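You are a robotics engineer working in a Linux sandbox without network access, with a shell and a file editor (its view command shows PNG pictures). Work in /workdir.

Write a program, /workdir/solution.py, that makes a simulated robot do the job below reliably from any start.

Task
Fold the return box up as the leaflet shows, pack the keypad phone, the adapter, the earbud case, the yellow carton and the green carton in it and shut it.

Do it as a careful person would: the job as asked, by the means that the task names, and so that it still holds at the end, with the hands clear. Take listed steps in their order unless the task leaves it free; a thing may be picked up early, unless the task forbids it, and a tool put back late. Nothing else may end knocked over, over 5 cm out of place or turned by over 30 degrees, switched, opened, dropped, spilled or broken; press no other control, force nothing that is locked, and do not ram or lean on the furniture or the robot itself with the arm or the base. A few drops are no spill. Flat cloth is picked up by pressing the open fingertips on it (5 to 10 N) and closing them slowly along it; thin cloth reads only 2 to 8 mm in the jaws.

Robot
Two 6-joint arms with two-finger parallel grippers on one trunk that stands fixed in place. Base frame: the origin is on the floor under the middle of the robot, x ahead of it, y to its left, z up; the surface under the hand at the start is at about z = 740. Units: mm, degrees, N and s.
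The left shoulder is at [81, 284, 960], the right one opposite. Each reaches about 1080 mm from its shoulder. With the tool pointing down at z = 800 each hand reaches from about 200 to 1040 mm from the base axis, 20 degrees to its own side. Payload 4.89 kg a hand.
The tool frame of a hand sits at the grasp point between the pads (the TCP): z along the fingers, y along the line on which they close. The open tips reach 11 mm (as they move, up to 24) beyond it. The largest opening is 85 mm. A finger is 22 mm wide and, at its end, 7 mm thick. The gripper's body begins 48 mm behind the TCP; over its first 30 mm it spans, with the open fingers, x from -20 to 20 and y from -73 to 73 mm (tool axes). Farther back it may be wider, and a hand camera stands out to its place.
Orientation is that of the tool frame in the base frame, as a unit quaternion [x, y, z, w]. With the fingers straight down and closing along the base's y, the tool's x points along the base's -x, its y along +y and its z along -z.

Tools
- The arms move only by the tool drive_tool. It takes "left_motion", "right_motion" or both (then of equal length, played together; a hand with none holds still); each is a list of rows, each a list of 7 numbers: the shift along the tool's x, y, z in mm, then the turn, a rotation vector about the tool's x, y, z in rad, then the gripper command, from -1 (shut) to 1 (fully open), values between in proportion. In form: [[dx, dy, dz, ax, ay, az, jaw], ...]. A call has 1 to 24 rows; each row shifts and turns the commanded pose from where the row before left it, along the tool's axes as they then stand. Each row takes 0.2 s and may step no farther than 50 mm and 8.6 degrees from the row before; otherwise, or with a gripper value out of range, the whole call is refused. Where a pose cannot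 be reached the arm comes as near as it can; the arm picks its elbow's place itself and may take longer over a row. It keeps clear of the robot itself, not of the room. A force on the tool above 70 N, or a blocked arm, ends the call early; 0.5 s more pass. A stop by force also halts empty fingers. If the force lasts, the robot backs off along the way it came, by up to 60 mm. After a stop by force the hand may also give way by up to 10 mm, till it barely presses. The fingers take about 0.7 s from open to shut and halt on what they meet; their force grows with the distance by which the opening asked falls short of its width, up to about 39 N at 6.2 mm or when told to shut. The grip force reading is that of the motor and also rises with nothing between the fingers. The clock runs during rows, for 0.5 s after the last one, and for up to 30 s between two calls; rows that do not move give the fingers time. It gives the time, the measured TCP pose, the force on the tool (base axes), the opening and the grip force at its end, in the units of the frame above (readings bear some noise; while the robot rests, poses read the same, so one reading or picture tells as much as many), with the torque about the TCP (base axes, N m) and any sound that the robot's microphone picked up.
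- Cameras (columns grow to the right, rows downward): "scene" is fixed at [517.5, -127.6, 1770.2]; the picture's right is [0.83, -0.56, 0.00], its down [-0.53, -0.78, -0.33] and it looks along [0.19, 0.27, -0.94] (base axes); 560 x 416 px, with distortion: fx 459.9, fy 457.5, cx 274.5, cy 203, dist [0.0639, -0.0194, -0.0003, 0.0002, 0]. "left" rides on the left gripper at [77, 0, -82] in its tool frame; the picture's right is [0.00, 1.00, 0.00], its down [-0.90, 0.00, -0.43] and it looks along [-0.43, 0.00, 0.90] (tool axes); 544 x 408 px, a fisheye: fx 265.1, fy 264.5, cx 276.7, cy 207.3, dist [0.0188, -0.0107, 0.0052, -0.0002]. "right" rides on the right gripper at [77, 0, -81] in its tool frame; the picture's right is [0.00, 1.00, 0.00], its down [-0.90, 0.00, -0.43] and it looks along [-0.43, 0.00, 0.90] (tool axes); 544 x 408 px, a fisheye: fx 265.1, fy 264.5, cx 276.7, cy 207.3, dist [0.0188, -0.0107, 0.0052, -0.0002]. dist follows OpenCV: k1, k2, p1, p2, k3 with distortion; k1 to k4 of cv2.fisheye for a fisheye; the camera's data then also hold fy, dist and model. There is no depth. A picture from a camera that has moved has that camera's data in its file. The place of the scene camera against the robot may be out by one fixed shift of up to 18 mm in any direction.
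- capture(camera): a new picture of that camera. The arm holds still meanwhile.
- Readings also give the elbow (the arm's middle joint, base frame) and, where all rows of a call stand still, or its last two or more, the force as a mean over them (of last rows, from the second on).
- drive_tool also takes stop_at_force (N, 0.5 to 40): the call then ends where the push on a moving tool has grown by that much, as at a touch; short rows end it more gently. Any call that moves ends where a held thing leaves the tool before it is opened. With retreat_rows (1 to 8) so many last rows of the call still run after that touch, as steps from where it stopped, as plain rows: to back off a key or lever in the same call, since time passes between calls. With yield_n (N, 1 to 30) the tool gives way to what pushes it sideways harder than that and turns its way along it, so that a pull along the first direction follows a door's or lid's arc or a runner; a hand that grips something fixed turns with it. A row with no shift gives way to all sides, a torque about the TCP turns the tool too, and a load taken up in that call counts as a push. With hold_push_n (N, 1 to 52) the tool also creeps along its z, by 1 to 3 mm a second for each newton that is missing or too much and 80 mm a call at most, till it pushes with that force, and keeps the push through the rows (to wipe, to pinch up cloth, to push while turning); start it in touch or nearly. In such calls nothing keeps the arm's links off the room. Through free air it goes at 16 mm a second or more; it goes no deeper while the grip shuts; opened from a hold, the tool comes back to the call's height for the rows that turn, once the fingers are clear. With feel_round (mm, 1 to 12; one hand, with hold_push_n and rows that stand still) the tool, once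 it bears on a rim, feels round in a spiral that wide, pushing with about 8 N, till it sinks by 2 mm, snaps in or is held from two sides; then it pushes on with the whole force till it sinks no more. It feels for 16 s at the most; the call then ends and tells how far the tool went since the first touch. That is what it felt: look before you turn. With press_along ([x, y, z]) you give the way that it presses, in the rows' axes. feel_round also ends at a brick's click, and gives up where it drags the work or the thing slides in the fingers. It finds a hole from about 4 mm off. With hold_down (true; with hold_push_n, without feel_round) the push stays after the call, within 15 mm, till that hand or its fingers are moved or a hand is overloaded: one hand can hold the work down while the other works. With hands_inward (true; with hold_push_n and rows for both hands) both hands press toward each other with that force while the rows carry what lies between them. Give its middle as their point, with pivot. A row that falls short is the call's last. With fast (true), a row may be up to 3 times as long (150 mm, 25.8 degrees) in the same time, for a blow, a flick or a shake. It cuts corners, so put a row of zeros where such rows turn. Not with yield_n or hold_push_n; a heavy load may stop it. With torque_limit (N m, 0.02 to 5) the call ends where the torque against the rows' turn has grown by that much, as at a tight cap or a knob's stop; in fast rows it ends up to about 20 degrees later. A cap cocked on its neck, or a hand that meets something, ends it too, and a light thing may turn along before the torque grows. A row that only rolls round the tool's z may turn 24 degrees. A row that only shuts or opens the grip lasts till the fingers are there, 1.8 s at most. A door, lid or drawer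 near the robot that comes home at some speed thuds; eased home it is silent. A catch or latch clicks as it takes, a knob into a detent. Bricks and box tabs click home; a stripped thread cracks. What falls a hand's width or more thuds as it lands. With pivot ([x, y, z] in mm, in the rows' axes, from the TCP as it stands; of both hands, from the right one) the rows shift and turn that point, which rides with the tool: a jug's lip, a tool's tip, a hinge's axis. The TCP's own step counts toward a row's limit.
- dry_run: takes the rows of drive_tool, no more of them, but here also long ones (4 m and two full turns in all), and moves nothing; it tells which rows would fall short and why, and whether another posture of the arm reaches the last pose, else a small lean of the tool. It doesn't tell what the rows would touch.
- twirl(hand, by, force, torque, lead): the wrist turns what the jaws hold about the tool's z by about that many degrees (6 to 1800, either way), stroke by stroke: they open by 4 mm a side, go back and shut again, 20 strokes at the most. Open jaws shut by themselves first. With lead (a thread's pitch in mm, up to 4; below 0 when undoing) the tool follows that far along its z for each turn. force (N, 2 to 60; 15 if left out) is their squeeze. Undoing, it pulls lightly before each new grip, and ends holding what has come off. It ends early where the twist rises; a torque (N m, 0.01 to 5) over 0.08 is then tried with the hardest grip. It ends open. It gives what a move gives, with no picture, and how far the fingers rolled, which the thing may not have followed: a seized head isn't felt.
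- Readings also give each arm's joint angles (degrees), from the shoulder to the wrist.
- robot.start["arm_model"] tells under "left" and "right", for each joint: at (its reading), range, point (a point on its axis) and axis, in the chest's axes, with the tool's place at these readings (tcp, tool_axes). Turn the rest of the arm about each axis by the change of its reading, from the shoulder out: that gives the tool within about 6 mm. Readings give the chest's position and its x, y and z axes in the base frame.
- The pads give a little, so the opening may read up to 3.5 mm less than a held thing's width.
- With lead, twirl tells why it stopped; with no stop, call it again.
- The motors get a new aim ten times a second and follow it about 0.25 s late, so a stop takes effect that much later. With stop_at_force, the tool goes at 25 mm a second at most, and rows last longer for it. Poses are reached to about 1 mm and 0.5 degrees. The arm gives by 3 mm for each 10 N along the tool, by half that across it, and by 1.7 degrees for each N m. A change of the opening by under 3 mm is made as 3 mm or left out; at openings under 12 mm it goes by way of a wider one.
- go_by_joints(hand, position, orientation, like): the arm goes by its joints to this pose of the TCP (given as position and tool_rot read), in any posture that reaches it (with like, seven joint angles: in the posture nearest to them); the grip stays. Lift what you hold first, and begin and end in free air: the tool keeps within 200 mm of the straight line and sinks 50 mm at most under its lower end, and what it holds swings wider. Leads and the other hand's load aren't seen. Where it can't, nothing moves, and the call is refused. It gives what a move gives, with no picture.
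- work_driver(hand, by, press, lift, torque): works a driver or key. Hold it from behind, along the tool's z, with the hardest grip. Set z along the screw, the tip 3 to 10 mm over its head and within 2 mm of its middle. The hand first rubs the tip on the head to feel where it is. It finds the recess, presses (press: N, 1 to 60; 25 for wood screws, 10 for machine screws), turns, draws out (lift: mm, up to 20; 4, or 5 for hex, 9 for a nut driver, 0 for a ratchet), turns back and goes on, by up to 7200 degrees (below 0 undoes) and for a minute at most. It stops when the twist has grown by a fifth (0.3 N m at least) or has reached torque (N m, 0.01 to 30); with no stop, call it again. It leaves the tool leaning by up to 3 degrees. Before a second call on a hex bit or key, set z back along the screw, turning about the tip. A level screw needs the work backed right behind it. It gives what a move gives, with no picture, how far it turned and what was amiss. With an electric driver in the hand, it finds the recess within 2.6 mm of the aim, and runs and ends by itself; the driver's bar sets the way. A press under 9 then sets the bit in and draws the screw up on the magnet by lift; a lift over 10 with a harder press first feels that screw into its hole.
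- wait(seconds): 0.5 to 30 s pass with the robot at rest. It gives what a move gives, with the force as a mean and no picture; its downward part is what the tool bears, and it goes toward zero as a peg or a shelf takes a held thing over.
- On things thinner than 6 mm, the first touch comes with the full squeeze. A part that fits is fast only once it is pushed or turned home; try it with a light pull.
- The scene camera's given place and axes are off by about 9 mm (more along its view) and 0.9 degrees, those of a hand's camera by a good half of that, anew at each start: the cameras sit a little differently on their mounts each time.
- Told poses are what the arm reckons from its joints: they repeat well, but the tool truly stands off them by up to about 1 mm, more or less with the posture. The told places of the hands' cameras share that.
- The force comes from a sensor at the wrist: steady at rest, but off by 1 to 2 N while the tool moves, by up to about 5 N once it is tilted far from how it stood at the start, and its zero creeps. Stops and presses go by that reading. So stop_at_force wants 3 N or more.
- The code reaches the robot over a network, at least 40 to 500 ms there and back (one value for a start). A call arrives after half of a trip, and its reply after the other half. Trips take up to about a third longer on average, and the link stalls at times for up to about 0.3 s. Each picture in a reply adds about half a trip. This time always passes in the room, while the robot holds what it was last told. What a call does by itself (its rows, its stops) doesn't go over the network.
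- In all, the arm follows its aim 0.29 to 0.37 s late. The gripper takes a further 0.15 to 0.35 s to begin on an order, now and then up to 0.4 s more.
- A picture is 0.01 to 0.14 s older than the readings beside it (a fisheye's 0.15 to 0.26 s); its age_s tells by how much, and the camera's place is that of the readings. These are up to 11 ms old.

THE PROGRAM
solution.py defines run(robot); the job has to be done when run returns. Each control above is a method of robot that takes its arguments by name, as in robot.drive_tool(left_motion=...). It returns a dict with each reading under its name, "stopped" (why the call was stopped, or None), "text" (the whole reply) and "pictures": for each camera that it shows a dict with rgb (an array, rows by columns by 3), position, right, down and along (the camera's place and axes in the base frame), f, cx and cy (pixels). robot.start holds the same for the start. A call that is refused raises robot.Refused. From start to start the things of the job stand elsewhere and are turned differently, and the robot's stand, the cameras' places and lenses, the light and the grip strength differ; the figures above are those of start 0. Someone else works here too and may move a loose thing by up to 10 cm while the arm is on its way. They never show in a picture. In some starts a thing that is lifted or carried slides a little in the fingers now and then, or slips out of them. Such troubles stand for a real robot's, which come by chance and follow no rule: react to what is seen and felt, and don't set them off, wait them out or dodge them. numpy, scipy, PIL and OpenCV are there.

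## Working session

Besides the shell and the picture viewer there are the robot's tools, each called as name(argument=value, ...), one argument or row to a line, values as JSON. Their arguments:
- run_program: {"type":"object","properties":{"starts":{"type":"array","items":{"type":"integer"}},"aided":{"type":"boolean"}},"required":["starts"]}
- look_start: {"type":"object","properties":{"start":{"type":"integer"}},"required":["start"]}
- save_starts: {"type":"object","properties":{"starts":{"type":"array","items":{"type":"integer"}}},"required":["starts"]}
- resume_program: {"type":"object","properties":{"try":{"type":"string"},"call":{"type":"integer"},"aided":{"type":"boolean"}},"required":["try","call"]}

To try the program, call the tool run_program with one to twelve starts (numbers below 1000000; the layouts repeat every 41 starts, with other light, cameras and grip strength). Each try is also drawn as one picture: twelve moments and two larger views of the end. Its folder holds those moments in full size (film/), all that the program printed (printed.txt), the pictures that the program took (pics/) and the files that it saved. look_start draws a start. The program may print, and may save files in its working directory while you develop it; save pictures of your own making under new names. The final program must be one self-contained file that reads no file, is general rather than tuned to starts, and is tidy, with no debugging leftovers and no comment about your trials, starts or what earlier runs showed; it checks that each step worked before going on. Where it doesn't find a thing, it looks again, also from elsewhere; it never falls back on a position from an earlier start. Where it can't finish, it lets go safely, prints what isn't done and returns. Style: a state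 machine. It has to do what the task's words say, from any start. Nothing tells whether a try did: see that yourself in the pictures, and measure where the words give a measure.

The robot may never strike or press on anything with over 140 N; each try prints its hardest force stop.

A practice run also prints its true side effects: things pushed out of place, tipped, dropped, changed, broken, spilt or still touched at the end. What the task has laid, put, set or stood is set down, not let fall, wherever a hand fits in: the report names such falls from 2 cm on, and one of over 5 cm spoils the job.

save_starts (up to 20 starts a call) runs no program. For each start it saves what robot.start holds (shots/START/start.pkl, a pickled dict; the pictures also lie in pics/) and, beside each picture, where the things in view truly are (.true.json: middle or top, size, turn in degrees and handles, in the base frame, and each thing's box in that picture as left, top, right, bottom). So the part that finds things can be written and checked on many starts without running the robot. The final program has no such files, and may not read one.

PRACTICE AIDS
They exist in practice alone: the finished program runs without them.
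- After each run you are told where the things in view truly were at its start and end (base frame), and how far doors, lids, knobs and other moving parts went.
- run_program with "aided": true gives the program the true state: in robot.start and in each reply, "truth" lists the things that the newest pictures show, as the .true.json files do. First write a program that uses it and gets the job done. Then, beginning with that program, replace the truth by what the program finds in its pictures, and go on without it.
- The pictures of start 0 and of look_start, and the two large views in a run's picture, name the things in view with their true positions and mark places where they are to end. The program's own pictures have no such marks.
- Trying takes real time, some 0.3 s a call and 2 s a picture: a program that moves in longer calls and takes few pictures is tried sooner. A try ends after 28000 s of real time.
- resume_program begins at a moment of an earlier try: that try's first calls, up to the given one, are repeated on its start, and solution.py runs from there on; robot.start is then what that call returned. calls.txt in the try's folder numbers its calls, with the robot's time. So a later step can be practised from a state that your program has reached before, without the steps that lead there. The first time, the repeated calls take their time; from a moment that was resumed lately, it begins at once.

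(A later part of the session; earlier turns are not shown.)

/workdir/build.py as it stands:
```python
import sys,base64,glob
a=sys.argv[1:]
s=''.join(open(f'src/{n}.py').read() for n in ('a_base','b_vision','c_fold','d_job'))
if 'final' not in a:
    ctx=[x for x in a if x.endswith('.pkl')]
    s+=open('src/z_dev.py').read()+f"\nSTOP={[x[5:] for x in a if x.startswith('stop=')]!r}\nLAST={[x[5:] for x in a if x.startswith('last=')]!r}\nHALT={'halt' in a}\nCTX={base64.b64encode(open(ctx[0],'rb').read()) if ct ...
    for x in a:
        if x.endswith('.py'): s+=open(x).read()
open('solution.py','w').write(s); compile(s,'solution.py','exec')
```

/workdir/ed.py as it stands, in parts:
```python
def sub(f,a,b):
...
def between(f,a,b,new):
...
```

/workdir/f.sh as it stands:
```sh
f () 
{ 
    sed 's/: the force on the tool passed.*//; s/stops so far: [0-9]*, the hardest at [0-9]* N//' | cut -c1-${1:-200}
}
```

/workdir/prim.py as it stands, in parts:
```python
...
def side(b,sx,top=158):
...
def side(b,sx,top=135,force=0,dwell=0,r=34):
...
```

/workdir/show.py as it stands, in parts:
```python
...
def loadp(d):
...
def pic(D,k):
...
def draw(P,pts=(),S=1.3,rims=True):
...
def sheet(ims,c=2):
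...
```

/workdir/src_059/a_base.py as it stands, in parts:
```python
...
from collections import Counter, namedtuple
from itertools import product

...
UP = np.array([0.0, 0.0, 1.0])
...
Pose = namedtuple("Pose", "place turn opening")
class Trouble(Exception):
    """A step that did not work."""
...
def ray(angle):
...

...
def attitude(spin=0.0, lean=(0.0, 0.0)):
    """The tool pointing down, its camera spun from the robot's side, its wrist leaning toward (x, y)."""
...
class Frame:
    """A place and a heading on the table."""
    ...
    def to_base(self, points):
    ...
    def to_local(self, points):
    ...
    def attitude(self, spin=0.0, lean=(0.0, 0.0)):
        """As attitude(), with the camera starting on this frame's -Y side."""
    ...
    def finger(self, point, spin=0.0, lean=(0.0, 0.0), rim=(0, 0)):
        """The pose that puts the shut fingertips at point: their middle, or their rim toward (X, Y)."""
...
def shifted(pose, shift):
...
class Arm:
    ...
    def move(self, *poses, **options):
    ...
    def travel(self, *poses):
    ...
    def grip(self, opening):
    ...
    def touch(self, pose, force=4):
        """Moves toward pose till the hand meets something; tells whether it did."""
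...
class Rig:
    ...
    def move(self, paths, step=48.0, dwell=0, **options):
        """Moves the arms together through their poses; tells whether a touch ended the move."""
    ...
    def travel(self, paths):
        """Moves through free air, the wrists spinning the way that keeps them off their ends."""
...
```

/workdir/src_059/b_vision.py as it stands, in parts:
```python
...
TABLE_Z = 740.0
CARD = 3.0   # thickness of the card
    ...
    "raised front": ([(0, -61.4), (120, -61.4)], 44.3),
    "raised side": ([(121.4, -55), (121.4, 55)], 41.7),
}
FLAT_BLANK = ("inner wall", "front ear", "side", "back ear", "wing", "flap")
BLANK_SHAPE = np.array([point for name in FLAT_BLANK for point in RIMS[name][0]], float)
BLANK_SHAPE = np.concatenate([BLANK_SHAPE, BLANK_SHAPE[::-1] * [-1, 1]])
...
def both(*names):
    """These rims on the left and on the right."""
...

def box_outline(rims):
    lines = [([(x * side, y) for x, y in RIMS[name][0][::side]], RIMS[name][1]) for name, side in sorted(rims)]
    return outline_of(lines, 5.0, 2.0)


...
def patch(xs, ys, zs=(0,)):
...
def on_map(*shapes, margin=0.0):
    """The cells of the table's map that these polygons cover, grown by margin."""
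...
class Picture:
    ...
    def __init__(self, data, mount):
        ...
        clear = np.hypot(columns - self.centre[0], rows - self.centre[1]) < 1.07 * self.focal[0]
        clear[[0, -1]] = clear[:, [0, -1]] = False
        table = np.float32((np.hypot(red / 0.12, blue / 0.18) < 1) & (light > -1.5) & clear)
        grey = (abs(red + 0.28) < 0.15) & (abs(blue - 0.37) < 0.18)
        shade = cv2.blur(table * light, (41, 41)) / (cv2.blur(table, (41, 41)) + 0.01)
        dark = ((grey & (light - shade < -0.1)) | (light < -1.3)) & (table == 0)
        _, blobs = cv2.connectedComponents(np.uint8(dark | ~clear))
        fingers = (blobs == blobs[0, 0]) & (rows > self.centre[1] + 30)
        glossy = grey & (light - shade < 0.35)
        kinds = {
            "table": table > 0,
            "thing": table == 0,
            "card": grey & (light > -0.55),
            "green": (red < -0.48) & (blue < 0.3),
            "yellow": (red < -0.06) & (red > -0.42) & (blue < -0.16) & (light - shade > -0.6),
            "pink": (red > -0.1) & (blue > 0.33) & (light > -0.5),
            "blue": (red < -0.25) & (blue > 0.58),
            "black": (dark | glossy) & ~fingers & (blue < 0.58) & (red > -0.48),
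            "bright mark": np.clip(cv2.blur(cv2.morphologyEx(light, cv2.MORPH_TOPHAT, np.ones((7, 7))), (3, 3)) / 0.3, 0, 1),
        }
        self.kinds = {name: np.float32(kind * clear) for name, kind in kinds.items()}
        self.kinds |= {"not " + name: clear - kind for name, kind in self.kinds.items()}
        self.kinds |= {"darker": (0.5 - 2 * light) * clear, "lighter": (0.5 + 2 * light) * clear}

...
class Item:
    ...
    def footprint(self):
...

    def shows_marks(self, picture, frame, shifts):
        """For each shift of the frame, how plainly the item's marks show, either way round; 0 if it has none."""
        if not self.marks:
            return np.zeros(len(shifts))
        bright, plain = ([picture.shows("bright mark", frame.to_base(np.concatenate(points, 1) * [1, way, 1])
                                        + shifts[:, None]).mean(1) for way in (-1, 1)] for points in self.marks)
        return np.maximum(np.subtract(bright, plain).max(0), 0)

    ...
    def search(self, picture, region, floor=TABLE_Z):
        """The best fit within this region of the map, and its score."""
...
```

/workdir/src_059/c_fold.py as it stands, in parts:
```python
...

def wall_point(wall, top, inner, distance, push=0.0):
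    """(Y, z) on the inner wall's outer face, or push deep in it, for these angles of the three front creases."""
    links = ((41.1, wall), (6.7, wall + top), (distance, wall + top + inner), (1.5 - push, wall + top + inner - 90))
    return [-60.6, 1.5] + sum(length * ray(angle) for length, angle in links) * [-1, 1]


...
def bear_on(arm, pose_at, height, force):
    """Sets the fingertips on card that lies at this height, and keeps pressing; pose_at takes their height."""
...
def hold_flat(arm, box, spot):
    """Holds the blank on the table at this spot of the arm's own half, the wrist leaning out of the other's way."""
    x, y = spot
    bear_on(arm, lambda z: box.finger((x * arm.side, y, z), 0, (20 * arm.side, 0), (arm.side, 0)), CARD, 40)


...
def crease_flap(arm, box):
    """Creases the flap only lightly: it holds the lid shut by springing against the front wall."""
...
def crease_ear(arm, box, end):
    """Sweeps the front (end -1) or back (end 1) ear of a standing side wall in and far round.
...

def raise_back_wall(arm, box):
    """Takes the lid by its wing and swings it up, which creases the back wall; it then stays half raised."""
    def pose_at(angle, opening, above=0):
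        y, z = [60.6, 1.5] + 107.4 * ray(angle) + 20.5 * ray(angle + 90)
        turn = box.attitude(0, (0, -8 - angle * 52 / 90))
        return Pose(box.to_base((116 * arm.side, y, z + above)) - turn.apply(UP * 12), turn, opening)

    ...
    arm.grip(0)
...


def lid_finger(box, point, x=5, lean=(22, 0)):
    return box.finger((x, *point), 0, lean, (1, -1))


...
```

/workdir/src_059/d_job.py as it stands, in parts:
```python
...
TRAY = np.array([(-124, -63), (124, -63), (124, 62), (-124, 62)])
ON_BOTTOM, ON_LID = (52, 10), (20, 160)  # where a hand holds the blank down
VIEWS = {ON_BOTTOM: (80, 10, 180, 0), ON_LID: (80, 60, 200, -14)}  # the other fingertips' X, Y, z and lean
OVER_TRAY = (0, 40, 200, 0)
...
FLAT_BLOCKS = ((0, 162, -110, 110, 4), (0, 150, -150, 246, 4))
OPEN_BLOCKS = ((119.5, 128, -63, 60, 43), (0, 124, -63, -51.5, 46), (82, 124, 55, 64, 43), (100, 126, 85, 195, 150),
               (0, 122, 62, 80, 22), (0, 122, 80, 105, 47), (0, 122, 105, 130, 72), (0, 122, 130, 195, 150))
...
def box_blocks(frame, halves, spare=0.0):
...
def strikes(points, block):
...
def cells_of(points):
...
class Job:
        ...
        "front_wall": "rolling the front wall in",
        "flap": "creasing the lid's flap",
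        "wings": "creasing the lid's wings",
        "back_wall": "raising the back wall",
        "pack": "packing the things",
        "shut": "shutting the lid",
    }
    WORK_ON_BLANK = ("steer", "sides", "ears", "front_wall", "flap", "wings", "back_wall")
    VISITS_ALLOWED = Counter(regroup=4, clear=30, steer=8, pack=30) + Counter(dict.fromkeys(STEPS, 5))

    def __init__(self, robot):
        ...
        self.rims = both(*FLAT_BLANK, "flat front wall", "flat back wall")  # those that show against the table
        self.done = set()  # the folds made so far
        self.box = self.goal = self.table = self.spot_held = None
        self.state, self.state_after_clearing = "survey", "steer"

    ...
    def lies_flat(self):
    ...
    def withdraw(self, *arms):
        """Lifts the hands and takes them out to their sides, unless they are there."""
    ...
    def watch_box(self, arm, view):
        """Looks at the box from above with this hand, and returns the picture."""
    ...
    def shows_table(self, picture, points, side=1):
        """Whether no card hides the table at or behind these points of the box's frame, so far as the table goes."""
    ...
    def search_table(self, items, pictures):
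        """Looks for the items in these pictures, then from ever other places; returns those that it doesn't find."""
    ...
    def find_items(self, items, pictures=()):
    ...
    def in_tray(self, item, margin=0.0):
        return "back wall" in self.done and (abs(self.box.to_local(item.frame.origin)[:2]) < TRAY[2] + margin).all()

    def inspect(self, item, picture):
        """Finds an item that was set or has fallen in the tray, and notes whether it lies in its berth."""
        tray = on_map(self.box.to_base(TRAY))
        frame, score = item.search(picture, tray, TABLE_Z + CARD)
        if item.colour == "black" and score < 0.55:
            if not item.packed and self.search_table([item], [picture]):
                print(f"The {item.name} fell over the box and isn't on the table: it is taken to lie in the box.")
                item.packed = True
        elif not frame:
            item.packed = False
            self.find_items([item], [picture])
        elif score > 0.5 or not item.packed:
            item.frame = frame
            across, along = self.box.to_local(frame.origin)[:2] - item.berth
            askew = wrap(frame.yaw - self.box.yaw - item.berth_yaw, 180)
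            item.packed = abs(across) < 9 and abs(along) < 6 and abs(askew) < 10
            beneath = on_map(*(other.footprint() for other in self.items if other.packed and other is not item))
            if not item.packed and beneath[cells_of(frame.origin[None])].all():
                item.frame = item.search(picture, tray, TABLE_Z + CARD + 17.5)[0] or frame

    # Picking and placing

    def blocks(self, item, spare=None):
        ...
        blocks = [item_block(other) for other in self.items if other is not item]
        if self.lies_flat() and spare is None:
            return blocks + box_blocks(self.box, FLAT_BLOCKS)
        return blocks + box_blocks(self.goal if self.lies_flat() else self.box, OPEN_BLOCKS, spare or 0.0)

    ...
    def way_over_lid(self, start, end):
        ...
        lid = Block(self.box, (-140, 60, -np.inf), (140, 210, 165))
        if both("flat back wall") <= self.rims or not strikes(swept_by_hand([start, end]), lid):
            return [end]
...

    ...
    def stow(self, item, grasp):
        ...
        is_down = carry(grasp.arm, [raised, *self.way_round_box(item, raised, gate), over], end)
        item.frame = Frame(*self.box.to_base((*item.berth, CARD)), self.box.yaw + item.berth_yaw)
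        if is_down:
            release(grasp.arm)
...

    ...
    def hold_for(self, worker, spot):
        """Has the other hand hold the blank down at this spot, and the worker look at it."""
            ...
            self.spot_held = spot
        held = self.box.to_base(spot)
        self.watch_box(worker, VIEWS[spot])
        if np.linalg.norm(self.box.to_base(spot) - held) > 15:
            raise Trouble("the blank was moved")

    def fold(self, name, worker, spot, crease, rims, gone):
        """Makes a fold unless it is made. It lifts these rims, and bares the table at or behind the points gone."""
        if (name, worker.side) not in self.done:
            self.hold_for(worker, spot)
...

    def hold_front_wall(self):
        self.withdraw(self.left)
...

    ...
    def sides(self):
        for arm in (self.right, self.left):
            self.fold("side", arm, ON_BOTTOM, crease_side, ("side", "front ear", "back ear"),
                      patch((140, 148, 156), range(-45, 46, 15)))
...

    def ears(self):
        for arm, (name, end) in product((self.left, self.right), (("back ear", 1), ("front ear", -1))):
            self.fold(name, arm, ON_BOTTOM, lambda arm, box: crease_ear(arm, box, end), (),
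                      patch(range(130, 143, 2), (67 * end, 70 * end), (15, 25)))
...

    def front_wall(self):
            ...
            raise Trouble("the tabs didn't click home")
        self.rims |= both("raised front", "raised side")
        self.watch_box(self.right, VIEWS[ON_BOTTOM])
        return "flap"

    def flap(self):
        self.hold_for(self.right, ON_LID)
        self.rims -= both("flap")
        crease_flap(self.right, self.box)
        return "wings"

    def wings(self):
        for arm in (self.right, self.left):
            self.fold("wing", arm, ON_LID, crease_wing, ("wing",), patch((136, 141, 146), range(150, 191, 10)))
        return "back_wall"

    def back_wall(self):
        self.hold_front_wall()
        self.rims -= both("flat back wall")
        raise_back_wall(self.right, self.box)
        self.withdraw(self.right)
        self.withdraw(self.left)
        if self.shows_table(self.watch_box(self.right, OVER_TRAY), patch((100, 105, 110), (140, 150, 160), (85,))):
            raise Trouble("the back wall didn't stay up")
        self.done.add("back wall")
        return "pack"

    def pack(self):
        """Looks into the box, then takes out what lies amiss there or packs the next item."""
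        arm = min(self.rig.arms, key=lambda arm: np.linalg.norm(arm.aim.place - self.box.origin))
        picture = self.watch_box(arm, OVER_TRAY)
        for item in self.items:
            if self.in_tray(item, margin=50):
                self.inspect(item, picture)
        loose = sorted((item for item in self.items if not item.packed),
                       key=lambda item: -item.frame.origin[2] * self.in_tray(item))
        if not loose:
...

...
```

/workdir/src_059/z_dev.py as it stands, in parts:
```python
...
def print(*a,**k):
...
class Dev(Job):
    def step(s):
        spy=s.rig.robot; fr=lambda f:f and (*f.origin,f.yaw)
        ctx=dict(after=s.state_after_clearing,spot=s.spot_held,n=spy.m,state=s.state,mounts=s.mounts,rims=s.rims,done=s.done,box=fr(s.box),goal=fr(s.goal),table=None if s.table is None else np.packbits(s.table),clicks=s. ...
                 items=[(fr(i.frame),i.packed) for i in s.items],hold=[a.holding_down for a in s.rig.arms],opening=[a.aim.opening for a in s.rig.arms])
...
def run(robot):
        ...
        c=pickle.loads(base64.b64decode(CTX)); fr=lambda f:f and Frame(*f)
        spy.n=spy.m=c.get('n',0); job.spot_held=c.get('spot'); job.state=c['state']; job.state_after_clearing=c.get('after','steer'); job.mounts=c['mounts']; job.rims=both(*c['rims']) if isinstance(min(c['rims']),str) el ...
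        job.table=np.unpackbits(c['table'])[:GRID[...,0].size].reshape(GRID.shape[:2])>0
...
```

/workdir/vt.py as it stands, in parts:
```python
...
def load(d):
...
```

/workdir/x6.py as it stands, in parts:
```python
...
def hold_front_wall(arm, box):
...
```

resume_program(
  try="runs/057_start47",
  call=217,
  aided=true,
)

```text
start 47: the program ran to its end; ended at 552 s after 80 calls; force stops 0; side effects: return box roll is still touched; picture: runs/066_start47/film.png
truly, at the start (base frame, mm): return box middle [783.0, 149.0, 741.0], turned -84.0 degrees; keypad phone middle [746.0, -213.0, 748.0], turned -74.0 degrees; return box inside top [784.0, 149.0, 743.0], turned -84.0 degrees; adapter middle [735.0, 386.0, 749.0], turned -86.0 degrees; earbud case middle [773.0, 451.0, 749.0], turned 12.0 degrees; yellow carton middle [865.0, -69.0, 749.0], turned 96.0 degrees; green carton middle [970.0, 429.0, 748.0], turned 98.0 degrees; return box right front ear middle [716.0, -1.0, 741.0], turned to 0.0 degrees (shut 90.0, open 0.0); return box inner wall middle [655.0, 135.0, 741.0], turned to -0.0 degrees (shut 90.0, open 0.0); return box left front ear middle [685.0, 281.0, 741.0], turned to 0.0 degrees (shut 90.0, open 0.0); return box wall top middle [678.0, 138.0, 741.0], turned to -0.0 degrees (shut 90.0, open 0.0); return box right side middle [798.0, 8.0, 741.0], turned to 0.0 degrees (shut 90.0, open 0.0); return box front wall middle [702.0, 140.0, 741.0], turned to -0.0 degrees (shut 90.0, open 0.0); return box left side middle [767.0, 290.0, 741.0], turned to 0.0 degrees (shut 90.0, open 0.0); return box right back ear middle [878.0, 17.0, 741.0], turned to 0.0 degrees (shut 90.0, open 0.0)
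truly, at the end (base frame, mm): return box middle [716.0, -2.0, 777.0], turned -90.0 degrees; keypad phone middle [749.0, -260.0, 748.0], turned -74.0 degrees; return box inside top [718.0, -2.0, 777.0], turned -90.0 degrees; adapter middle [735.0, 386.0, 749.0], turned -86.0 degrees; earbud case middle [773.0, 451.0, 749.0], turned 12.0 degrees; yellow carton middle [869.0, -248.0, 749.0], turned 96.0 degrees; green carton middle [919.0, 497.0, 748.0], turned 93.0 degrees; return box back wall middle [785.0, -2.0, 743.0], turned to 40.3 degrees (shut 90.0, open 0.0); return box wall top middle [693.0, -3.0, 844.0], turned to 83.0 degrees (shut 90.0, open 0.0); return box inner wall middle [685.0, -3.0, 826.0], turned to 95.9 degrees (shut 90.0, open 0.0); return box front wall middle [678.0, -3.0, 829.0], turned to 89.3 degrees (shut 90.0, open 0.0); return box right back ear middle [775.0, -100.0, 759.0], turned to 86.3 degrees (shut 90.0, open 0.0); return box lid middle [861.0, -2.0, 749.0], turned to -0.0 degrees (shut 90.0, open 0.0); return box right side middle [728.0, -124.0, 793.0], turned to 90.3 degrees (shut 90.0, open 0.0); return box left back ear middle [775.0, 96.0, 759.0], turned to 86.4 degrees (shut 90.0, open 0.0); return box right lid wing middle [863.0, -117.0, 764.0], turned to 99.4 degrees (shut 90.0, open 0.0)
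truly, parts that move: return box right front ear turns from 90 (shut) to 0 (open) degrees: 0 at the start, 0 to 0 on the way, 0 at the end; return box inner wall turns from 90 (shut) to 0 (open) degrees: -0 at the start, -0 to 96.4 on the way, 95.9 at the end; return box left front ear turns from 90 (shut) to 0 (open) degrees: 0 at the start, 0 to 0 on the way, 0 at the end; return box wall top turns from 90 (shut) to 0 (open) degrees: -0 at the start, -0 to 83 on the way, 83 at the end; return box right side turns from 90 (shut) to 0 (open) degrees: 0 at the start, 0 to 90.4 on the way, 90.3 at the end; return box front wall turns from 90 (shut) to 0 (open) degrees: -0 at the start, -0 to 90.6 on the way, 89.3 at the end; return box left side turns from 90 (shut) to 0 (open) degrees: 0 at the start, 0 to 90.8 on the way, 90.7 at the end; return box right back ear turns from 90 (shut) to 0 (open) degrees: 0 at the start, 0 to 86.9 on the way, 86.3 at the end
```

```bash
cd /workdir; . ./f.sh; cat runs/066_start47/log.txt | f 170
```

```text
=== flap after call 217 [0] box [701.3 -1.2 740.0 -90.6]
218 [393] lift  l[-52.7 8.5 106.4] F[0.4 0.3 -0.3] w0  RS=90
219 [395] flap  r[80.3 54.6 223.7] F[-1.7 0.1 1.2] w0  
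220 [399] rock  l[-16.4 82.5 115.1] F[0.7 -1.9 -2.1] w0  
221 [402] rock  l[-17.5 130.7 85.5] F[0.8 -1.0 -0.7] w0  
222 [405] rock  l[-17.8 155.9 47.2] F[0.4 -0.4 -0.2] w0  
223 [406] rock  l[-17.6 158.8 29.6] F[1.1 0.8 1.0] w0 stopped in row 
224 [408] hold_down  l[-17.9 158.7 28.5] F[-3.2 -16.0 39.5] w0  
225 [410] watch_box  r[79.9 54.4 223.8] F[-0.9 -0.6 0.8] w0  
227 [410] look right0 
228 [414] tip_tray  r[40.4 -101.2 43.1] F[-1.3 -1.5 0.6] w0  
229 [416] tip_tray  r[40.3 -85.3 42.4] F[-1.4 -1.7 0.5] w0 stopped in row  box[-0.5 2.1]-0.3
230 [417] tip_tray  r[40.1 -81.2 52.3] F[-0.9 -7.4 1.8] w0  BW=4 FW=91 box[-0.5 2.1]-0.3 tilt4
231 [418] tip_tray  r[40.0 -76.8 64.8] F[-1.0 -8.3 2.4] w0  BW=7 L=2 box[-0.5 2.1]-0.3 tilt9
232 [419] tip_tray  r[40.1 -65.2 86.0] F[0.5 -10.9 5.6] w0  BW=15 box[-0.5 5.1]-0.3 tilt19
233 [420] tip_tray  r[40.1 -49.9 105.5] F[-0.8 -10.2 5.9] w0  BW=27 box[-0.6 9.1]-0.3 tilt29
234 [422] tip_tray  r[39.9 -20.8 128.0] F[-0.5 -5.4 6.3] w0  BW=45 L=0 box[0.3 19.1]-0.3 tilt45
235 [423] tip_tray  r[39.8 11.3 142.8] F[-0.2 -3.5 7.6] w0  BW=60 LBE=88 box[0.2 32.1]-0.3 tilt60
236 [424] tip_tray  r[39.8 49.5 149.9] F[-1.6 -1.8 7.6] w0  BW=76 box[0.0 47.1]-0.3 tilt76
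237 [425] tip_tray  r[39.6 63.2 149.8] F[-1.6 -0.9 7.1] w0  BW=81 box[-0.1 53.1]-0.3 tilt81
238 [426] tip_tray  r[39.8 76.8 148.5] F[-1.3 0.3 8.9] w0  BW=87 box[-0.1 59.1]-0.3 tilt87
239 [429] tip_tray  r[39.8 77.0 148.4] F[-1.6 0.2 8.2] w0   box[-0.1 60.1]-0.3 tilt87
240 [431] tip_tray  r[40.5 -51.5 156.5] F[-1.7 -1.0 0.7] w0  BW=42 FW=89 box[0.3 18.1]-0.3 tilt42
241 [432] watch_box  r[79.7 54.4 223.0] F[-1.4 -1.1 0.7] w0   box[0.3 18.1]-0.3 tilt42
242 [432] look   box[0.3 18.1]-0.3 tilt42
243 [432] look right1  box[0.3 18.1]-0.3 tilt42
244 [437] catch_edge  r[167.6 161.7 94.3] F[-0.5 -0.1 1.0] w0   box[0.2 17.8]-0.4 tilt42
245 [438] catch_edge  r[167.4 162.3 46.0] F[-0.9 1.1 1.3] w0   box[0.2 17.8]-0.4 tilt42
246 [440] feel_table  r[168.3 162.7 24.0] F[-1.3 0.3 1.6] w0 stopped in row  box[0.2 17.8]-0.4 tilt42
247 [441] catch_edge  r[163.2 162.6 23.8] F[0.3 -0.1 3.3] w0   box[0.2 17.8]-0.4 tilt42
248 [442] catch_edge  r[160.4 162.6 24.0] F[10.1 0.8 3.8] w0   box[0.2 17.8]-0.4 tilt42
249 [446] fold_over  r[158.0 162.6 36.2] F[10.4 1.5 1.8] w0  RLW=22 box[0.2 17.8]-0.4 tilt42
250 [449] fold_over  r[160.2 162.6 24.0] F[8.0 -1.5 4.0] w0  RLW=7 box[0.2 17.8]-0.4 tilt42
251 [453] fold_over  r[101.9 162.5 30.1] F[0.7 1.0 6.3] w0  RLW=172 box[0.2 17.8]-0.4 tilt42
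252 [457] crease_wing  r[101.9 162.5 30.1] F[0.6 1.0 6.4] w0   box[0.2 17.8]-0.4 tilt42
253 [459] crease_wing  r[135.7 162.7 92.7] F[-0.7 0.2 1.5] w0  RLW=100 box[0.2 17.8]-0.4 tilt42
254 [462] flap  r[80.2 55.3 223.2] F[-0.4 -0.2 1.0] w0   box[0.2 17.8]-0.4 tilt42
255 [462] look   box[0.2 17.8]-0.4 tilt42
256 [462] look right2  box[0.2 17.8]-0.4 tilt42
257 [467] unrock  l[-15.9 82.3 91.1] F[1.4 -1.6 -1.9] w0  LBE=86 box[0.3 12.8]0.6 tilt36
258 [471] watch_box  l[-79.3 54.1 201.7] F[0.4 0.0 -0.7] w0   box[0.3 15.8]0.6 tilt41
259 [471] look   box[0.3 15.8]0.6 tilt41
260 [471] look left3  box[0.3 15.8]0.6 tilt41
261 [473] watch_box  l[-119.2 23.2 273.9] F[-0.1 -0.4 -1.4] w0   box[0.3 15.8]0.6 tilt41
262 [473] look   box[0.3 15.8]0.6 tilt41
263 [473] look left4  box[0.3 15.8]0.6 tilt41
264 [479] rock  r[17.0 81.6 113.1] F[-1.9 -1.3 0.6] w0   box[1.8 -30.1]0.5 tilt41
265 [482] rock  r[18.2 130.1 85.8] F[-1.5 -0.3 1.3] w0   box[1.8 -30.1]0.5 tilt41
266 [485] rock  r[17.3 155.1 47.5] F[-1.2 0.2 1.1] w0   box[1.8 -30.1]0.5 tilt41
267 [486] rock  r[18.0 159.0 29.1] F[-1.3 0.5 1.6] w0 stopped in row  box[1.8 -30.1]0.5 tilt41
268 [489] hold_down  r[18.0 158.7 28.2] F[1.5 -11.5 39.7] w0   box[1.8 -30.1]0.5 tilt41
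269 [490] watch_box  l[-80.1 51.8 223.8] F[0.2 -0.3 -0.6] w0   box[1.8 -29.1]0.5 tilt41
270 [490] look   box[1.8 -29.1]0.5 tilt41
271 [490] look left5  box[1.8 -29.1]0.5 tilt41
272 [494] catch_edge  l[-77.7 261.4 97.0] F[1.1 -0.1 -0.8] w0   box[-0.4 15.9]0.5 tilt41
273 [495] catch_edge  l[-78.3 259.9 48.9] F[0.4 0.0 -0.2] w0   box[-0.4 15.9]0.5 tilt41
274 [497] feel_table  l[-78.4 259.7 25.5] F[1.1 0.6 0.6] w0 stopped in row  box[-0.4 15.9]0.5 tilt41
275 [498] catch_edge  l[-78.4 254.1 25.6] F[-0.1 0.3 0.5] w0   box[-1.4 15.9]0.5 tilt41
276 [500] catch_edge  l[-78.6 252.7 26.8] F[2.0 21.5 0.2] w0  LF=3 box[-0.4 15.9]0.5 tilt41
277 [503] fold_over  l[-78.7 248.3 40.7] F[1.5 16.8 0.3] w0  LF=28 box[-0.4 15.9]0.5 tilt41
278 [506] fold_over  l[-78.7 252.5 28.2] F[2.3 19.1 1.0] w0  LF=15 box[-0.4 15.9]0.5 tilt41
279 [510] fold_over  l[-79.0 220.3 54.1] F[3.8 33.1 -5.3] w0  LF=91 box[0.6 14.9]0.5 tilt41
280 [512] crease_flap  l[-77.8 239.9 105.1] F[0.8 -0.5 -0.5] w0  LF=45 box[0.6 14.9]0.5 tilt41
281 [515] catch_edge  l[-168.0 161.8 94.1] F[-0.0 0.8 -0.4] w0   box[0.6 15.9]0.5 tilt41
282 [516] catch_edge  l[-168.1 162.9 46.3] F[-0.0 0.3 -0.3] w0   box[0.6 15.9]0.5 tilt41
283 [518] feel_table  l[-168.0 162.4 24.1] F[0.1 0.3 -0.3] w0 stopped in row  box[0.6 15.9]0.5 tilt41
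284 [519] catch_edge  l[-163.2 162.5 24.3] F[-1.3 0.8 2.1] w0   box[0.6 15.9]0.5 tilt41
285 [520] catch_edge  l[-162.0 162.5 24.2] F[-12.5 -1.8 4.0] w0   box[0.6 15.9]0.5 tilt41
286 [524] fold_over  l[-159.0 162.4 37.6] F[-14.4 -1.3 0.9] w0  LLW=24 box[0.6 15.9]0.5 tilt41
287 [527] fold_over  l[-161.3 162.5 24.3] F[-10.6 -0.2 2.6] w0  LLW=8 box[0.6 16.9]0.5 tilt41
288 [531] fold_over  l[-102.6 162.7 30.7] F[-2.8 -0.0 6.0] w0  LLW=172 box[0.6 16.9]0.5 tilt41
289 [535] crease_wing  l[-102.5 162.8 30.7] F[-2.8 0.2 5.6] w0   box[0.6 16.9]0.5 tilt41
290 [537] crease_wing  l[-135.3 162.6 92.6] F[-0.2 0.7 -0.1] w0  LLW=100 box[0.6 16.9]0.5 tilt41
291 [540] flap  l[-79.8 54.1 222.8] F[0.5 -0.5 -1.1] w0   box[0.6 16.9]0.5 tilt41
292 [540] look   box[0.6 16.9]0.5 tilt41
293 [540] look left6  box[0.6 16.9]0.5 tilt41
294 [545] unrock  r[15.9 82.2 92.6] F[-1.3 -1.7 1.0] w0  BW=40 box[0.6 12.9]0.5 tilt35
295 [545] flap   box[0.6 13.9]0.5 tilt36
296 [545] look   box[0.6 13.9]0.5 tilt36
297 [545] look left7  box[0.6 13.9]0.5 tilt36
END 544.7 BW=40 FW=89 IW=96 L=0 LBE=86 LF=45 LLW=100 LS=91 RBE=87 RLW=100 RS=90 WT=83
```

```bash
cd /workdir; python - <<'EOF'
from show import *
D=loadp('066')
pts=[patch(range(-60,101,20),(-58,-52,-46))]
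sheet([draw(pic(D,k),pts,S=1.2,rims=k in (1,5)) for k in (1,2,5,6)])
EOF
```

```text
pins 30.7 bare 0.00 seen 0.75 [0.11 0.31] 0.021321128348077423
pins 3.9 bare 0.10 seen 0.14 [-68.63 -59.13] -23.489434211858793
```

View /workdir/v/a.png

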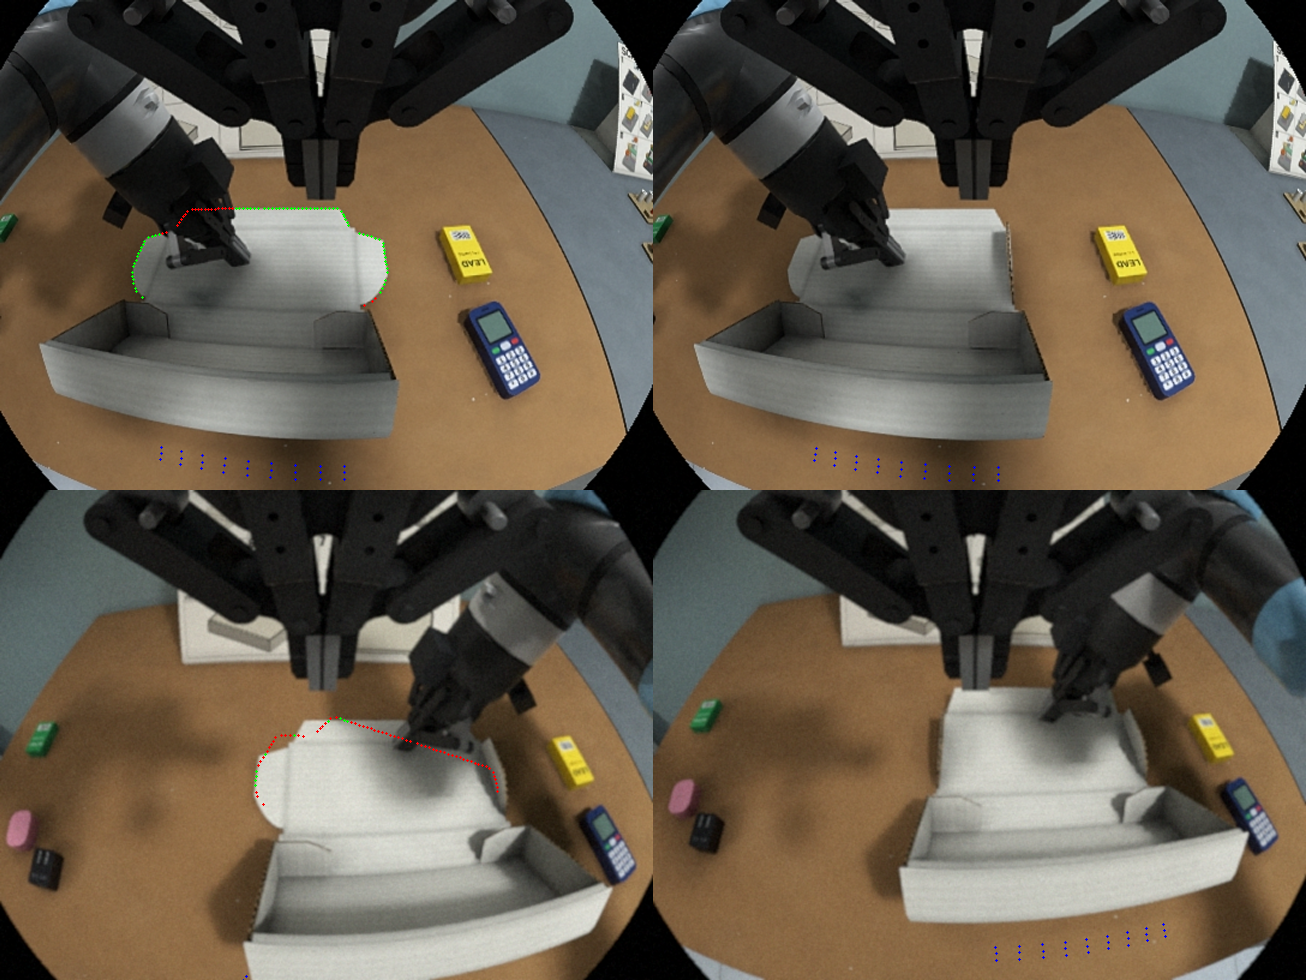

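```bash
cd /workdir; cat ed.py; python - <<'EOF'
import cv2,numpy as np,json
np.set_printoptions(precision=2,suppress=True,linewidth=200)
for f,(x,y) in (('398_left',(852-652,180)),('432_left',(852-652,426-245)),('415_right',(198,428-245)),('386_left',(488-326,135))):
    im=cv2.imread(f'runs/063_start88/pics/{f}.png')[::-1,::-1,::-1].astype(np.float32)
    logs=np.log(im+4); red,blue,light=logs[...,0]-logs[...,1],logs[...,2]-logs[...,1],logs.mean(-1)
    brown=(red>.12)&(red<.6)&(blue<-.22)&(blue>-.9)&(light>3.8)
    m=[np.median(l[brown]) for l in (red,blue,light)]
    X,Y=int(x/.6),int(y/.6)
    for name,(dx,dy) in (('pink',(0,0)),('card',(-95,-40)),('lid',(-40,-130))):
        s=np.s_[Y+dy-5:Y+dy+6,X+dx-5:X+dx+6]
        print(f,name,im[s].mean((0,1)),np.array([l[s].mean()-k for l,k in zip((red,blue,light),m)]))
EOF
```

```text
def sub(f,a,b):
    f={'a':'src/a_base.py','b':'src/b_vision.py','c':'src/c_fold.py','d':'src/d_job.py','z':'src/z_dev.py'}[f]
    s=open(f).read(); assert s.count(a)==1,(f,a,s.count(a)); open(f,'w').write(s.replace(a,b))
def between(f,a,b,new):
    f={'a':'src/a_base.py','b':'src/b_vision.py','c':'src/c_fold.py','d':'src/d_job.py','z':'src/z_dev.py'}[f]
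    s=open(f).read(); assert s.count(a)==1,(f,a,s.count(a)); i=s.index(a); j=s.index(b,i) if b else len(s); open(f,'w').write(s[:i]+new+s[j:])
398_left pink [254.7  213.61 219.71] [-0.18  0.51  0.73]
398_left card [254.59 241.88 218.52] [-0.3   0.38  0.77]
398_left lid [254.69 244.64 220.95] [-0.31  0.38  0.77]
432_left pink [254.71 217.07 223.26] [-0.19  0.51  0.71]
432_left card [220.98 197.72  67.63] [-0.23 -0.57  0.23]
432_left lid [254.52 248.8  224.39] [-0.33  0.38  0.76]
415_right pink [223.12 158.26 172.29] [0.04 0.51 0.55]
415_right card [114.36  95.26  24.81] [-0.12 -0.91 -0.5 ]
415_right lid [189.74 184.21 172.36] [-0.27  0.36  0.55]
386_left pink [234.2  153.41 158.26] [0.05 0.51 0.59]
386_left card [143.71  98.07  58.65] [ 0.01 -0.01 -0.03]
386_left lid [154.88 106.14  64.18] [ 0.   -0.    0.05]
```

```bash
cd /workdir; python - <<'EOF'
from ed import *
sub('b','''    "raised side": ([(121.4, -55), (121.4, 55)], 41.7),
''','''    "raised side": ([(121.4, -55), (121.4, 55)], 41.7),
    "raised wing": ([(114, 144), (114, 194)], 33.5),
    "raised flap": ([(101.5, 233.2), (0, 233.2)], 27.8),
''')
sub('b','''        glossy = grey & (light - shade < 0.35)
''','''        glossy = grey & (light - shade < 0.35)
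        red_clipped = (self.rgb[..., 0] > 250) & (self.rgb[..., 1] < 240)
''')
sub('b','''(red > -0.1) & (blue > 0.33) & (light > -0.5),''','''(red > -0.1) & (blue > 0.33) & (light > -0.5) | red_clipped & (blue > 0.45),''')
sub('b','''def box_outline(rims):''','''def own(arm, *names):
    """These rims on the arm's side."""
    return set(product(names, [arm.side]))


def box_outline(rims):''')

sub('c','''    x, y = spot
    bear_on(arm, lambda z: box.finger((x * arm.side, y, z), 0, (20 * arm.side, 0), (arm.side, 0)), CARD, 40)''',
'''    x, y, spin = spot
    bear_on(arm, lambda z: box.finger((x * arm.side, y, z), spin * arm.side, (20 * arm.side, 0), (arm.side, 0)),
            CARD, 40)''')
between('c','def raise_back_wall','def lid_finger','''def tray_point(tilt, ahead, above):
    """(Y, z) of the point that lies so far ahead of and above the back wall's crease while the tray is level."""
    return [60.6, 1.5] + ahead * ray(180 - tilt) + above * ray(90 - tilt)


def crease_back_wall(arm, box):
    """With the lid held flat, pushes the tray up till it is square to the back wall. It then stays half tipped."""
    def pose_at(tilt, out):
        return box.finger((40 * arm.side, *tray_point(tilt, 122.1 + out, 32)), 0, (0, tilt / 2 - 45), (0, 1))

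    arm.travel(pose_at(50, 50), pose_at(20, 40), pose_at(0, 15))
    arm.touch(pose_at(0, -4))
    arm.move(*[pose_at(tilt, -4) for tilt in (0, 2, 4, 7, 10, 15, 20, 25, 30, 37, 45, 52, 60, 68, 76, 82, 88)], dwell=10)
    arm.move(*[pose_at(tilt, -3) for tilt in (80, 72, 64, 56)], pose_at(50, -1), pose_at(45, 2), pose_at(45, 40))


def level_tray(arm, box):
    """Takes the tipped tray by a side wall and sets it down on its bottom, which raises the lid."""
    def pose_at(tilt, opening, back=0):
        turn = box.attitude(0, (0, tilt - 21))
        return Pose(box.to_base((121.2 * arm.side, *tray_point(tilt, 75, 42))) - turn.apply(UP * back), turn, opening)

    arm.travel(pose_at(RESTING_TILT, 30, 110), pose_at(RESTING_TILT, 30, 40))
    if arm.touch(pose_at(RESTING_TILT, 30), 5):
        raise Trouble("the side wall isn't where it should be")
    arm.grip(0)
    if not 1 < arm.width < 7:
        raise Trouble("the side wall isn't in the fingers")
    arm.move(*[pose_at(tilt, 0) for tilt in np.linspace(RESTING_TILT, 0, 12)], dwell=2)
    arm.grip(26)
    arm.move(pose_at(0, 26, 40), shifted(pose_at(0, 26, 40), UP * 60))


''')
sub('c','''def wall_point(''','''RESTING_TILT = 41.0  # between tray and lid, once the back wall is creased


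def wall_point(''')

sub('d','''ON_BOTTOM, ON_LID = (52, 10), (20, 160)  # where a hand holds the blank down''',
'''ON_BOTTOM, ON_LID = (52, 10, 0), (20, 160, 90)  # X, Y and spin of a hand that holds the blank down''')
sub('d','''OPEN_BLOCKS = (''','''TIPPED_BLOCKS = ((0, 124, -35, 90, 118), (0, 150, 90, 246, 36))
OPEN_BLOCKS = (''')
sub('d','''        "flap": "creasing the lid's flap",
        "wings": "creasing the lid's wings",
        "back_wall": "raising the back wall",
''','''        "back_wall": "folding up the back wall",
        "flap": "folding the lid's flap",
        "wings": "folding the lid's wings",
        "level": "setting the tray down",
''')
sub('d','''"front_wall", "flap", "wings", "back_wall")''','''"front_wall", "back_wall", "flap", "wings", "level")''')
sub('d','''        self.done = set()  # the folds made so far
''','''        self.done = set()  # the folds made so far
        self.stands_open = False  # on its bottom, with the lid raised
''')
sub('d','''return "back wall" in self.done and (abs(''','''return self.stands_open and (abs(''')
between('d','    def inspect(','    # Picking and placing','''    def inspect(self, item, picture):
        """Finds an item that was set or has fallen in the tray, and notes whether it lies in its berth."""
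        tray = on_map(self.box.to_base(TRAY))
        frame, score = item.search(picture, tray, TABLE_Z + CARD)
        if item.colour == "black" and score < 0.55:
            if not item.packed and self.search_table([item], [picture]):
                print(f"The {item.name} fell over the box and isn't on the table: it is taken to lie in the box.")
                item.packed = True
        elif not frame:
            item.packed = False
            self.find_items([item], [picture])
            item.packed = item.lies_in_berth(self.box)
        elif score > 0.5 or not item.packed:
            item.frame = frame
            item.packed = item.lies_in_berth(self.box)
            beneath = on_map(*(other.footprint() for other in self.items if other.packed and other is not item))
            if not item.packed and beneath[cells_of(frame.origin[None])].all():
                item.frame = item.search(picture, tray, TABLE_Z + CARD + 17.5)[0] or frame

''')
sub('b','''    def shows_marks(''','''    def berth_in(self, box):
        return Frame(*box.to_base((*self.berth, CARD)), box.yaw + self.berth_yaw)

    def lies_in_berth(self, box):
        """Whether it stands out of its berth by no more than the others can spare."""
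        spread = [abs(box.to_local(frame.to_base(self.shape))[:, :2] - self.berth).max(0)
                  for frame in (self.frame, self.berth_in(box))]
        return (spread[0] - spread[1] < (10, 8)).all()

    def shows_marks(''')
sub('d','''        item.frame = Frame(*self.box.to_base((*item.berth, CARD)), self.box.yaw + item.berth_yaw)
''','''        item.frame = item.berth_in(self.box)
''')
sub('d','''        if self.lies_flat() and spare is None:
            return blocks + box_blocks(self.box, FLAT_BLOCKS)
''','''        if spare is None and not self.stands_open:
            return blocks + box_blocks(self.box, FLAT_BLOCKS if self.lies_flat() else TIPPED_BLOCKS)
''')
sub('d','''        if both("flat back wall") <= self.rims or not strikes(''','''        if not self.stands_open or not strikes(''')
sub('d','''        held = self.box.to_base(spot)
        self.watch_box(worker, VIEWS[spot])
        if np.linalg.norm(self.box.to_base(spot) - held) > 15:''','''        held = self.box.to_base(spot[:2])
        self.watch_box(worker, VIEWS[spot])
        if np.linalg.norm(self.box.to_base(spot[:2]) - held) > 15:''')
between('d','    def fold(self','    def hold_front_wall(self)','''    def fold(self, name, worker, spot, crease, lifted, gone):
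        """Makes a fold unless it is made. It lifts the rims lifted, and bares the table at or behind the points gone."""
        if name not in self.done:
            self.hold_for(worker, spot)
            self.rims -= lifted
            crease(worker, self.box)
            if not self.shows_table(self.watch_box(worker, VIEWS[spot]), gone, worker.side):
                raise Trouble(f"the {name} didn't stay folded")
            self.done.add(name)

''')
sub('d','''            self.fold("side", arm, ON_BOTTOM, crease_side, ("side", "front ear", "back ear"),''',
'''            self.fold(f"{arm.name} side", arm, ON_BOTTOM, crease_side, own(arm, "side", "front ear", "back ear"),''')
sub('d','''        for arm, (name, end) in product((self.left, self.right), (("back ear", 1), ("front ear", -1))):
            self.fold(name, arm, ON_BOTTOM, lambda arm, box: crease_ear(arm, box, end), (),''',
'''        for arm, (name, end) in product((self.left, self.right), (("back ear", 1), ("front ear", -1))):
            self.fold(f"{arm.name} {name}", arm, ON_BOTTOM, partial(crease_ear, end=end), set(),''')
sub('a','from itertools import product','from functools import partial\nfrom itertools import product')
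between('d','''        self.rims |= both("raised front", "raised side")''','    def pack(self)','''        self.rims |= both("raised front", "raised side")
        self.watch_box(self.right, VIEWS[ON_BOTTOM])
        return "back_wall"

    def back_wall(self):
        self.fold("back wall", self.right, ON_LID, crease_back_wall, self.rims - both("wing", "flap"),
                  patch(range(-60, 101, 20), (-58, -52, -46)))
        return "flap"

    def flap(self):
        self.hold_for(self.right, ON_LID)
        self.rims -= both("flap")
        crease_flap(self.right, self.box)
        self.rims |= both("raised flap")
        return "wings"

    def wings(self):
        for arm in (self.right, self.left):
            self.fold(f"{arm.name} wing", arm, ON_LID, crease_wing, own(arm, "wing"),
                      patch((136, 141, 146), range(150, 191, 10)))
            self.rims |= own(arm, "raised wing")
        return "level"

    def level(self):
        self.withdraw(self.right)
        self.watch_box(self.left, VIEWS[ON_LID])
        level_tray(self.left, self.box)
        tipped, self.rims = self.rims, both("raised front", "raised side")
        if self.shows_table(self.watch_box(self.left, OVER_TRAY), patch((-100, -105, -110), (140, 150, 160), (85,))):
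            self.rims = tipped
            raise Trouble("the lid didn't come up")
        self.stands_open = True
        return "pack"

''')
sub('z','''ctx=dict(after=''','''ctx=dict(open=s.stands_open,after=''')
sub('z','''job.spot_held=c.get('spot');''','''job.spot_held=c.get('spot') and (*c['spot'],0)[:3]; job.stands_open=c.get('open',c['state'] in ('pack','shut'));''')
EOF
grep -n "raised wing" -n src/*.py; python - <<'EOF'
import pickle
c=pickle.load(open('/workdir/runs/057_start47/ctx_217.pkl','rb')); c['state']='back_wall'; pickle.dump(c,open('/workdir/c217.pkl','wb')); print(c['rims'],c['done'],c['spot'])
EOF
```

```text
src/b_vision.py:24:    "raised wing": ([(114, 144), (114, 194)], 33.5),
src/d_job.py:627:            self.rims |= own(arm, "raised wing")
{('flap', -1), ('raised side', -1), ('raised front', -1), ('raised side', 1), ('flat back wall', -1), ('raised front', 1), ('flat back wall', 1), ('flap', 1), ('wing', 1), ('wing', -1)} {('back ear', 1), ('side', 1), ('front ear', 1), ('front ear', -1), ('back ear', -1), ('side', -1)} (52, 10)
```

```bash
cd /workdir; python - <<'EOF'
from ed import *
sub('d','''TIPPED_BLOCKS = ((0, 124, -35, 90, 118), (0, 150, 90, 246, 36))''','''HALF_FOLDED_BLOCKS = (*FLAT_BLOCKS, (0, 124, -110, 110, 118), (0, 122, 110, 246, 36))''')
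sub('d','else TIPPED_BLOCKS)','else HALF_FOLDED_BLOCKS)')
between('d','    def fold(self','        if name not in self.done','''    def fold(self, name, worker, spot, crease, rims, gone):
        """Makes a fold unless it is made. It leaves these rims in view, and bares the table at the points gone."""
''')
sub('d','            self.rims -= lifted\n','            self.rims = rims\n')
sub('d','''crease_side, own(arm, "side", "front ear", "back ear"),
                      patch(''','''crease_side,
                      self.rims - own(arm, "side", "front ear", "back ear"), patch(''')
sub('d','partial(crease_ear, end=end), set(),','partial(crease_ear, end=end), self.rims,')
sub('d','crease_back_wall, self.rims - both("wing", "flap"),','crease_back_wall, both("wing", "flap"),')
sub('d','''crease_wing, own(arm, "wing"),
                      patch((136, 141, 146), range(150, 191, 10)))
            self.rims |= own(arm, "raised wing")
''','''crease_wing,
                      self.rims - own(arm, "wing") | own(arm, "raised wing"), patch((136, 141, 146), range(150, 191, 10)))
''')
EOF
python build.py c217.pkl halt
```

```text
(no output)
```

resume_program(
  try="runs/057_start47",
  call=217,
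  aided=true,
)

```text
start 47: the program ran to its end; ended at 761 s after 203 calls; force stops 0; side effects: none; picture: runs/067_start47/film.png
truly, at the start (base frame, mm): return box middle [783.0, 149.0, 741.0], turned -84.0 degrees; keypad phone middle [746.0, -213.0, 748.0], turned -74.0 degrees; return box inside top [784.0, 149.0, 743.0], turned -84.0 degrees; adapter middle [735.0, 386.0, 749.0], turned -86.0 degrees; earbud case middle [773.0, 451.0, 749.0], turned 12.0 degrees; yellow carton middle [865.0, -69.0, 749.0], turned 96.0 degrees; green carton middle [970.0, 429.0, 748.0], turned 98.0 degrees; return box right front ear middle [716.0, -1.0, 741.0], turned to 0.0 degrees (shut 90.0, open 0.0); return box inner wall middle [655.0, 135.0, 741.0], turned to -0.0 degrees (shut 90.0, open 0.0); return box left front ear middle [685.0, 281.0, 741.0], turned to 0.0 degrees (shut 90.0, open 0.0); return box wall top middle [678.0, 138.0, 741.0], turned to -0.0 degrees (shut 90.0, open 0.0); return box right side middle [798.0, 8.0, 741.0], turned to 0.0 degrees (shut 90.0, open 0.0); return box front wall middle [702.0, 140.0, 741.0], turned to -0.0 degrees (shut 90.0, open 0.0); return box left side middle [767.0, 290.0, 741.0], turned to 0.0 degrees (shut 90.0, open 0.0); return box right back ear middle [878.0, 17.0, 741.0], turned to 0.0 degrees (shut 90.0, open 0.0)
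truly, at the end (base frame, mm): return box middle [704.0, 2.0, 741.0], turned -90.0 degrees; keypad phone middle [730.0, -49.0, 751.0], turned 0.0 degrees; return box inside top [706.0, 2.0, 743.0], turned -90.0 degrees; adapter middle [680.0, -2.0, 752.0], turned -1.0 degrees; earbud case middle [679.0, -71.0, 752.0], turned 89.0 degrees; yellow carton middle [733.0, 54.0, 752.0], turned 180.0 degrees; green carton middle [682.0, 68.0, 751.0], turned 179.0 degrees; return box left side middle [705.0, 123.0, 762.0], turned to 90.6 degrees (shut 90.0, open 0.0); return box right side middle [703.0, -119.0, 762.0], turned to 90.3 degrees (shut 90.0, open 0.0); return box left lid wing middle [709.0, 117.0, 768.0], turned to 98.2 degrees (shut 90.0, open 0.0); return box right lid wing middle [708.0, -113.0, 768.0], turned to 98.0 degrees (shut 90.0, open 0.0); return box left back ear middle [762.0, 100.0, 762.0], turned to 89.3 degrees (shut 90.0, open 0.0); return box right back ear middle [761.0, -96.0, 762.0], turned to 89.3 degrees (shut 90.0, open 0.0); return box wall top middle [646.0, 3.0, 783.0], turned to 83.4 degrees (shut 90.0, open 0.0); return box front wall middle [643.0, 3.0, 762.0], turned to 89.3 degrees (shut 90.0, open 0.0); return box lid flap middle [655.0, 2.0, 767.0], turned to 86.5 degrees (shut 90.0, open 0.0)
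truly, parts that move: return box right front ear turns from 90 (shut) to 0 (open) degrees: 0 at the start, 0 to 0 on the way, 0 at the end; return box inner wall turns from 90 (shut) to 0 (open) degrees: -0 at the start, -0 to 96.4 on the way, 95.5 at the end; return box left front ear turns from 90 (shut) to 0 (open) degrees: 0 at the start, 0 to 0 on the way, 0 at the end; return box wall top turns from 90 (shut) to 0 (open) degrees: -0 at the start, -0 to 83.4 on the way, 83.4 at the end; return box right side turns from 90 (shut) to 0 (open) degrees: 0 at the start, 0 to 90.4 on the way, 90.3 at the end; return box front wall turns from 90 (shut) to 0 (open) degrees: -0 at the start, -0 to 90.6 on the way, 89.3 at the end; return box left side turns from 90 (shut) to 0 (open) degrees: 0 at the start, 0 to 90.8 on the way, 90.6 at the end; return box right back ear turns from 90 (shut) to 0 (open) degrees: 0 at the start, 0 to 90 on the way, 89.3 at the end
The box is folded, packed and shut.
```

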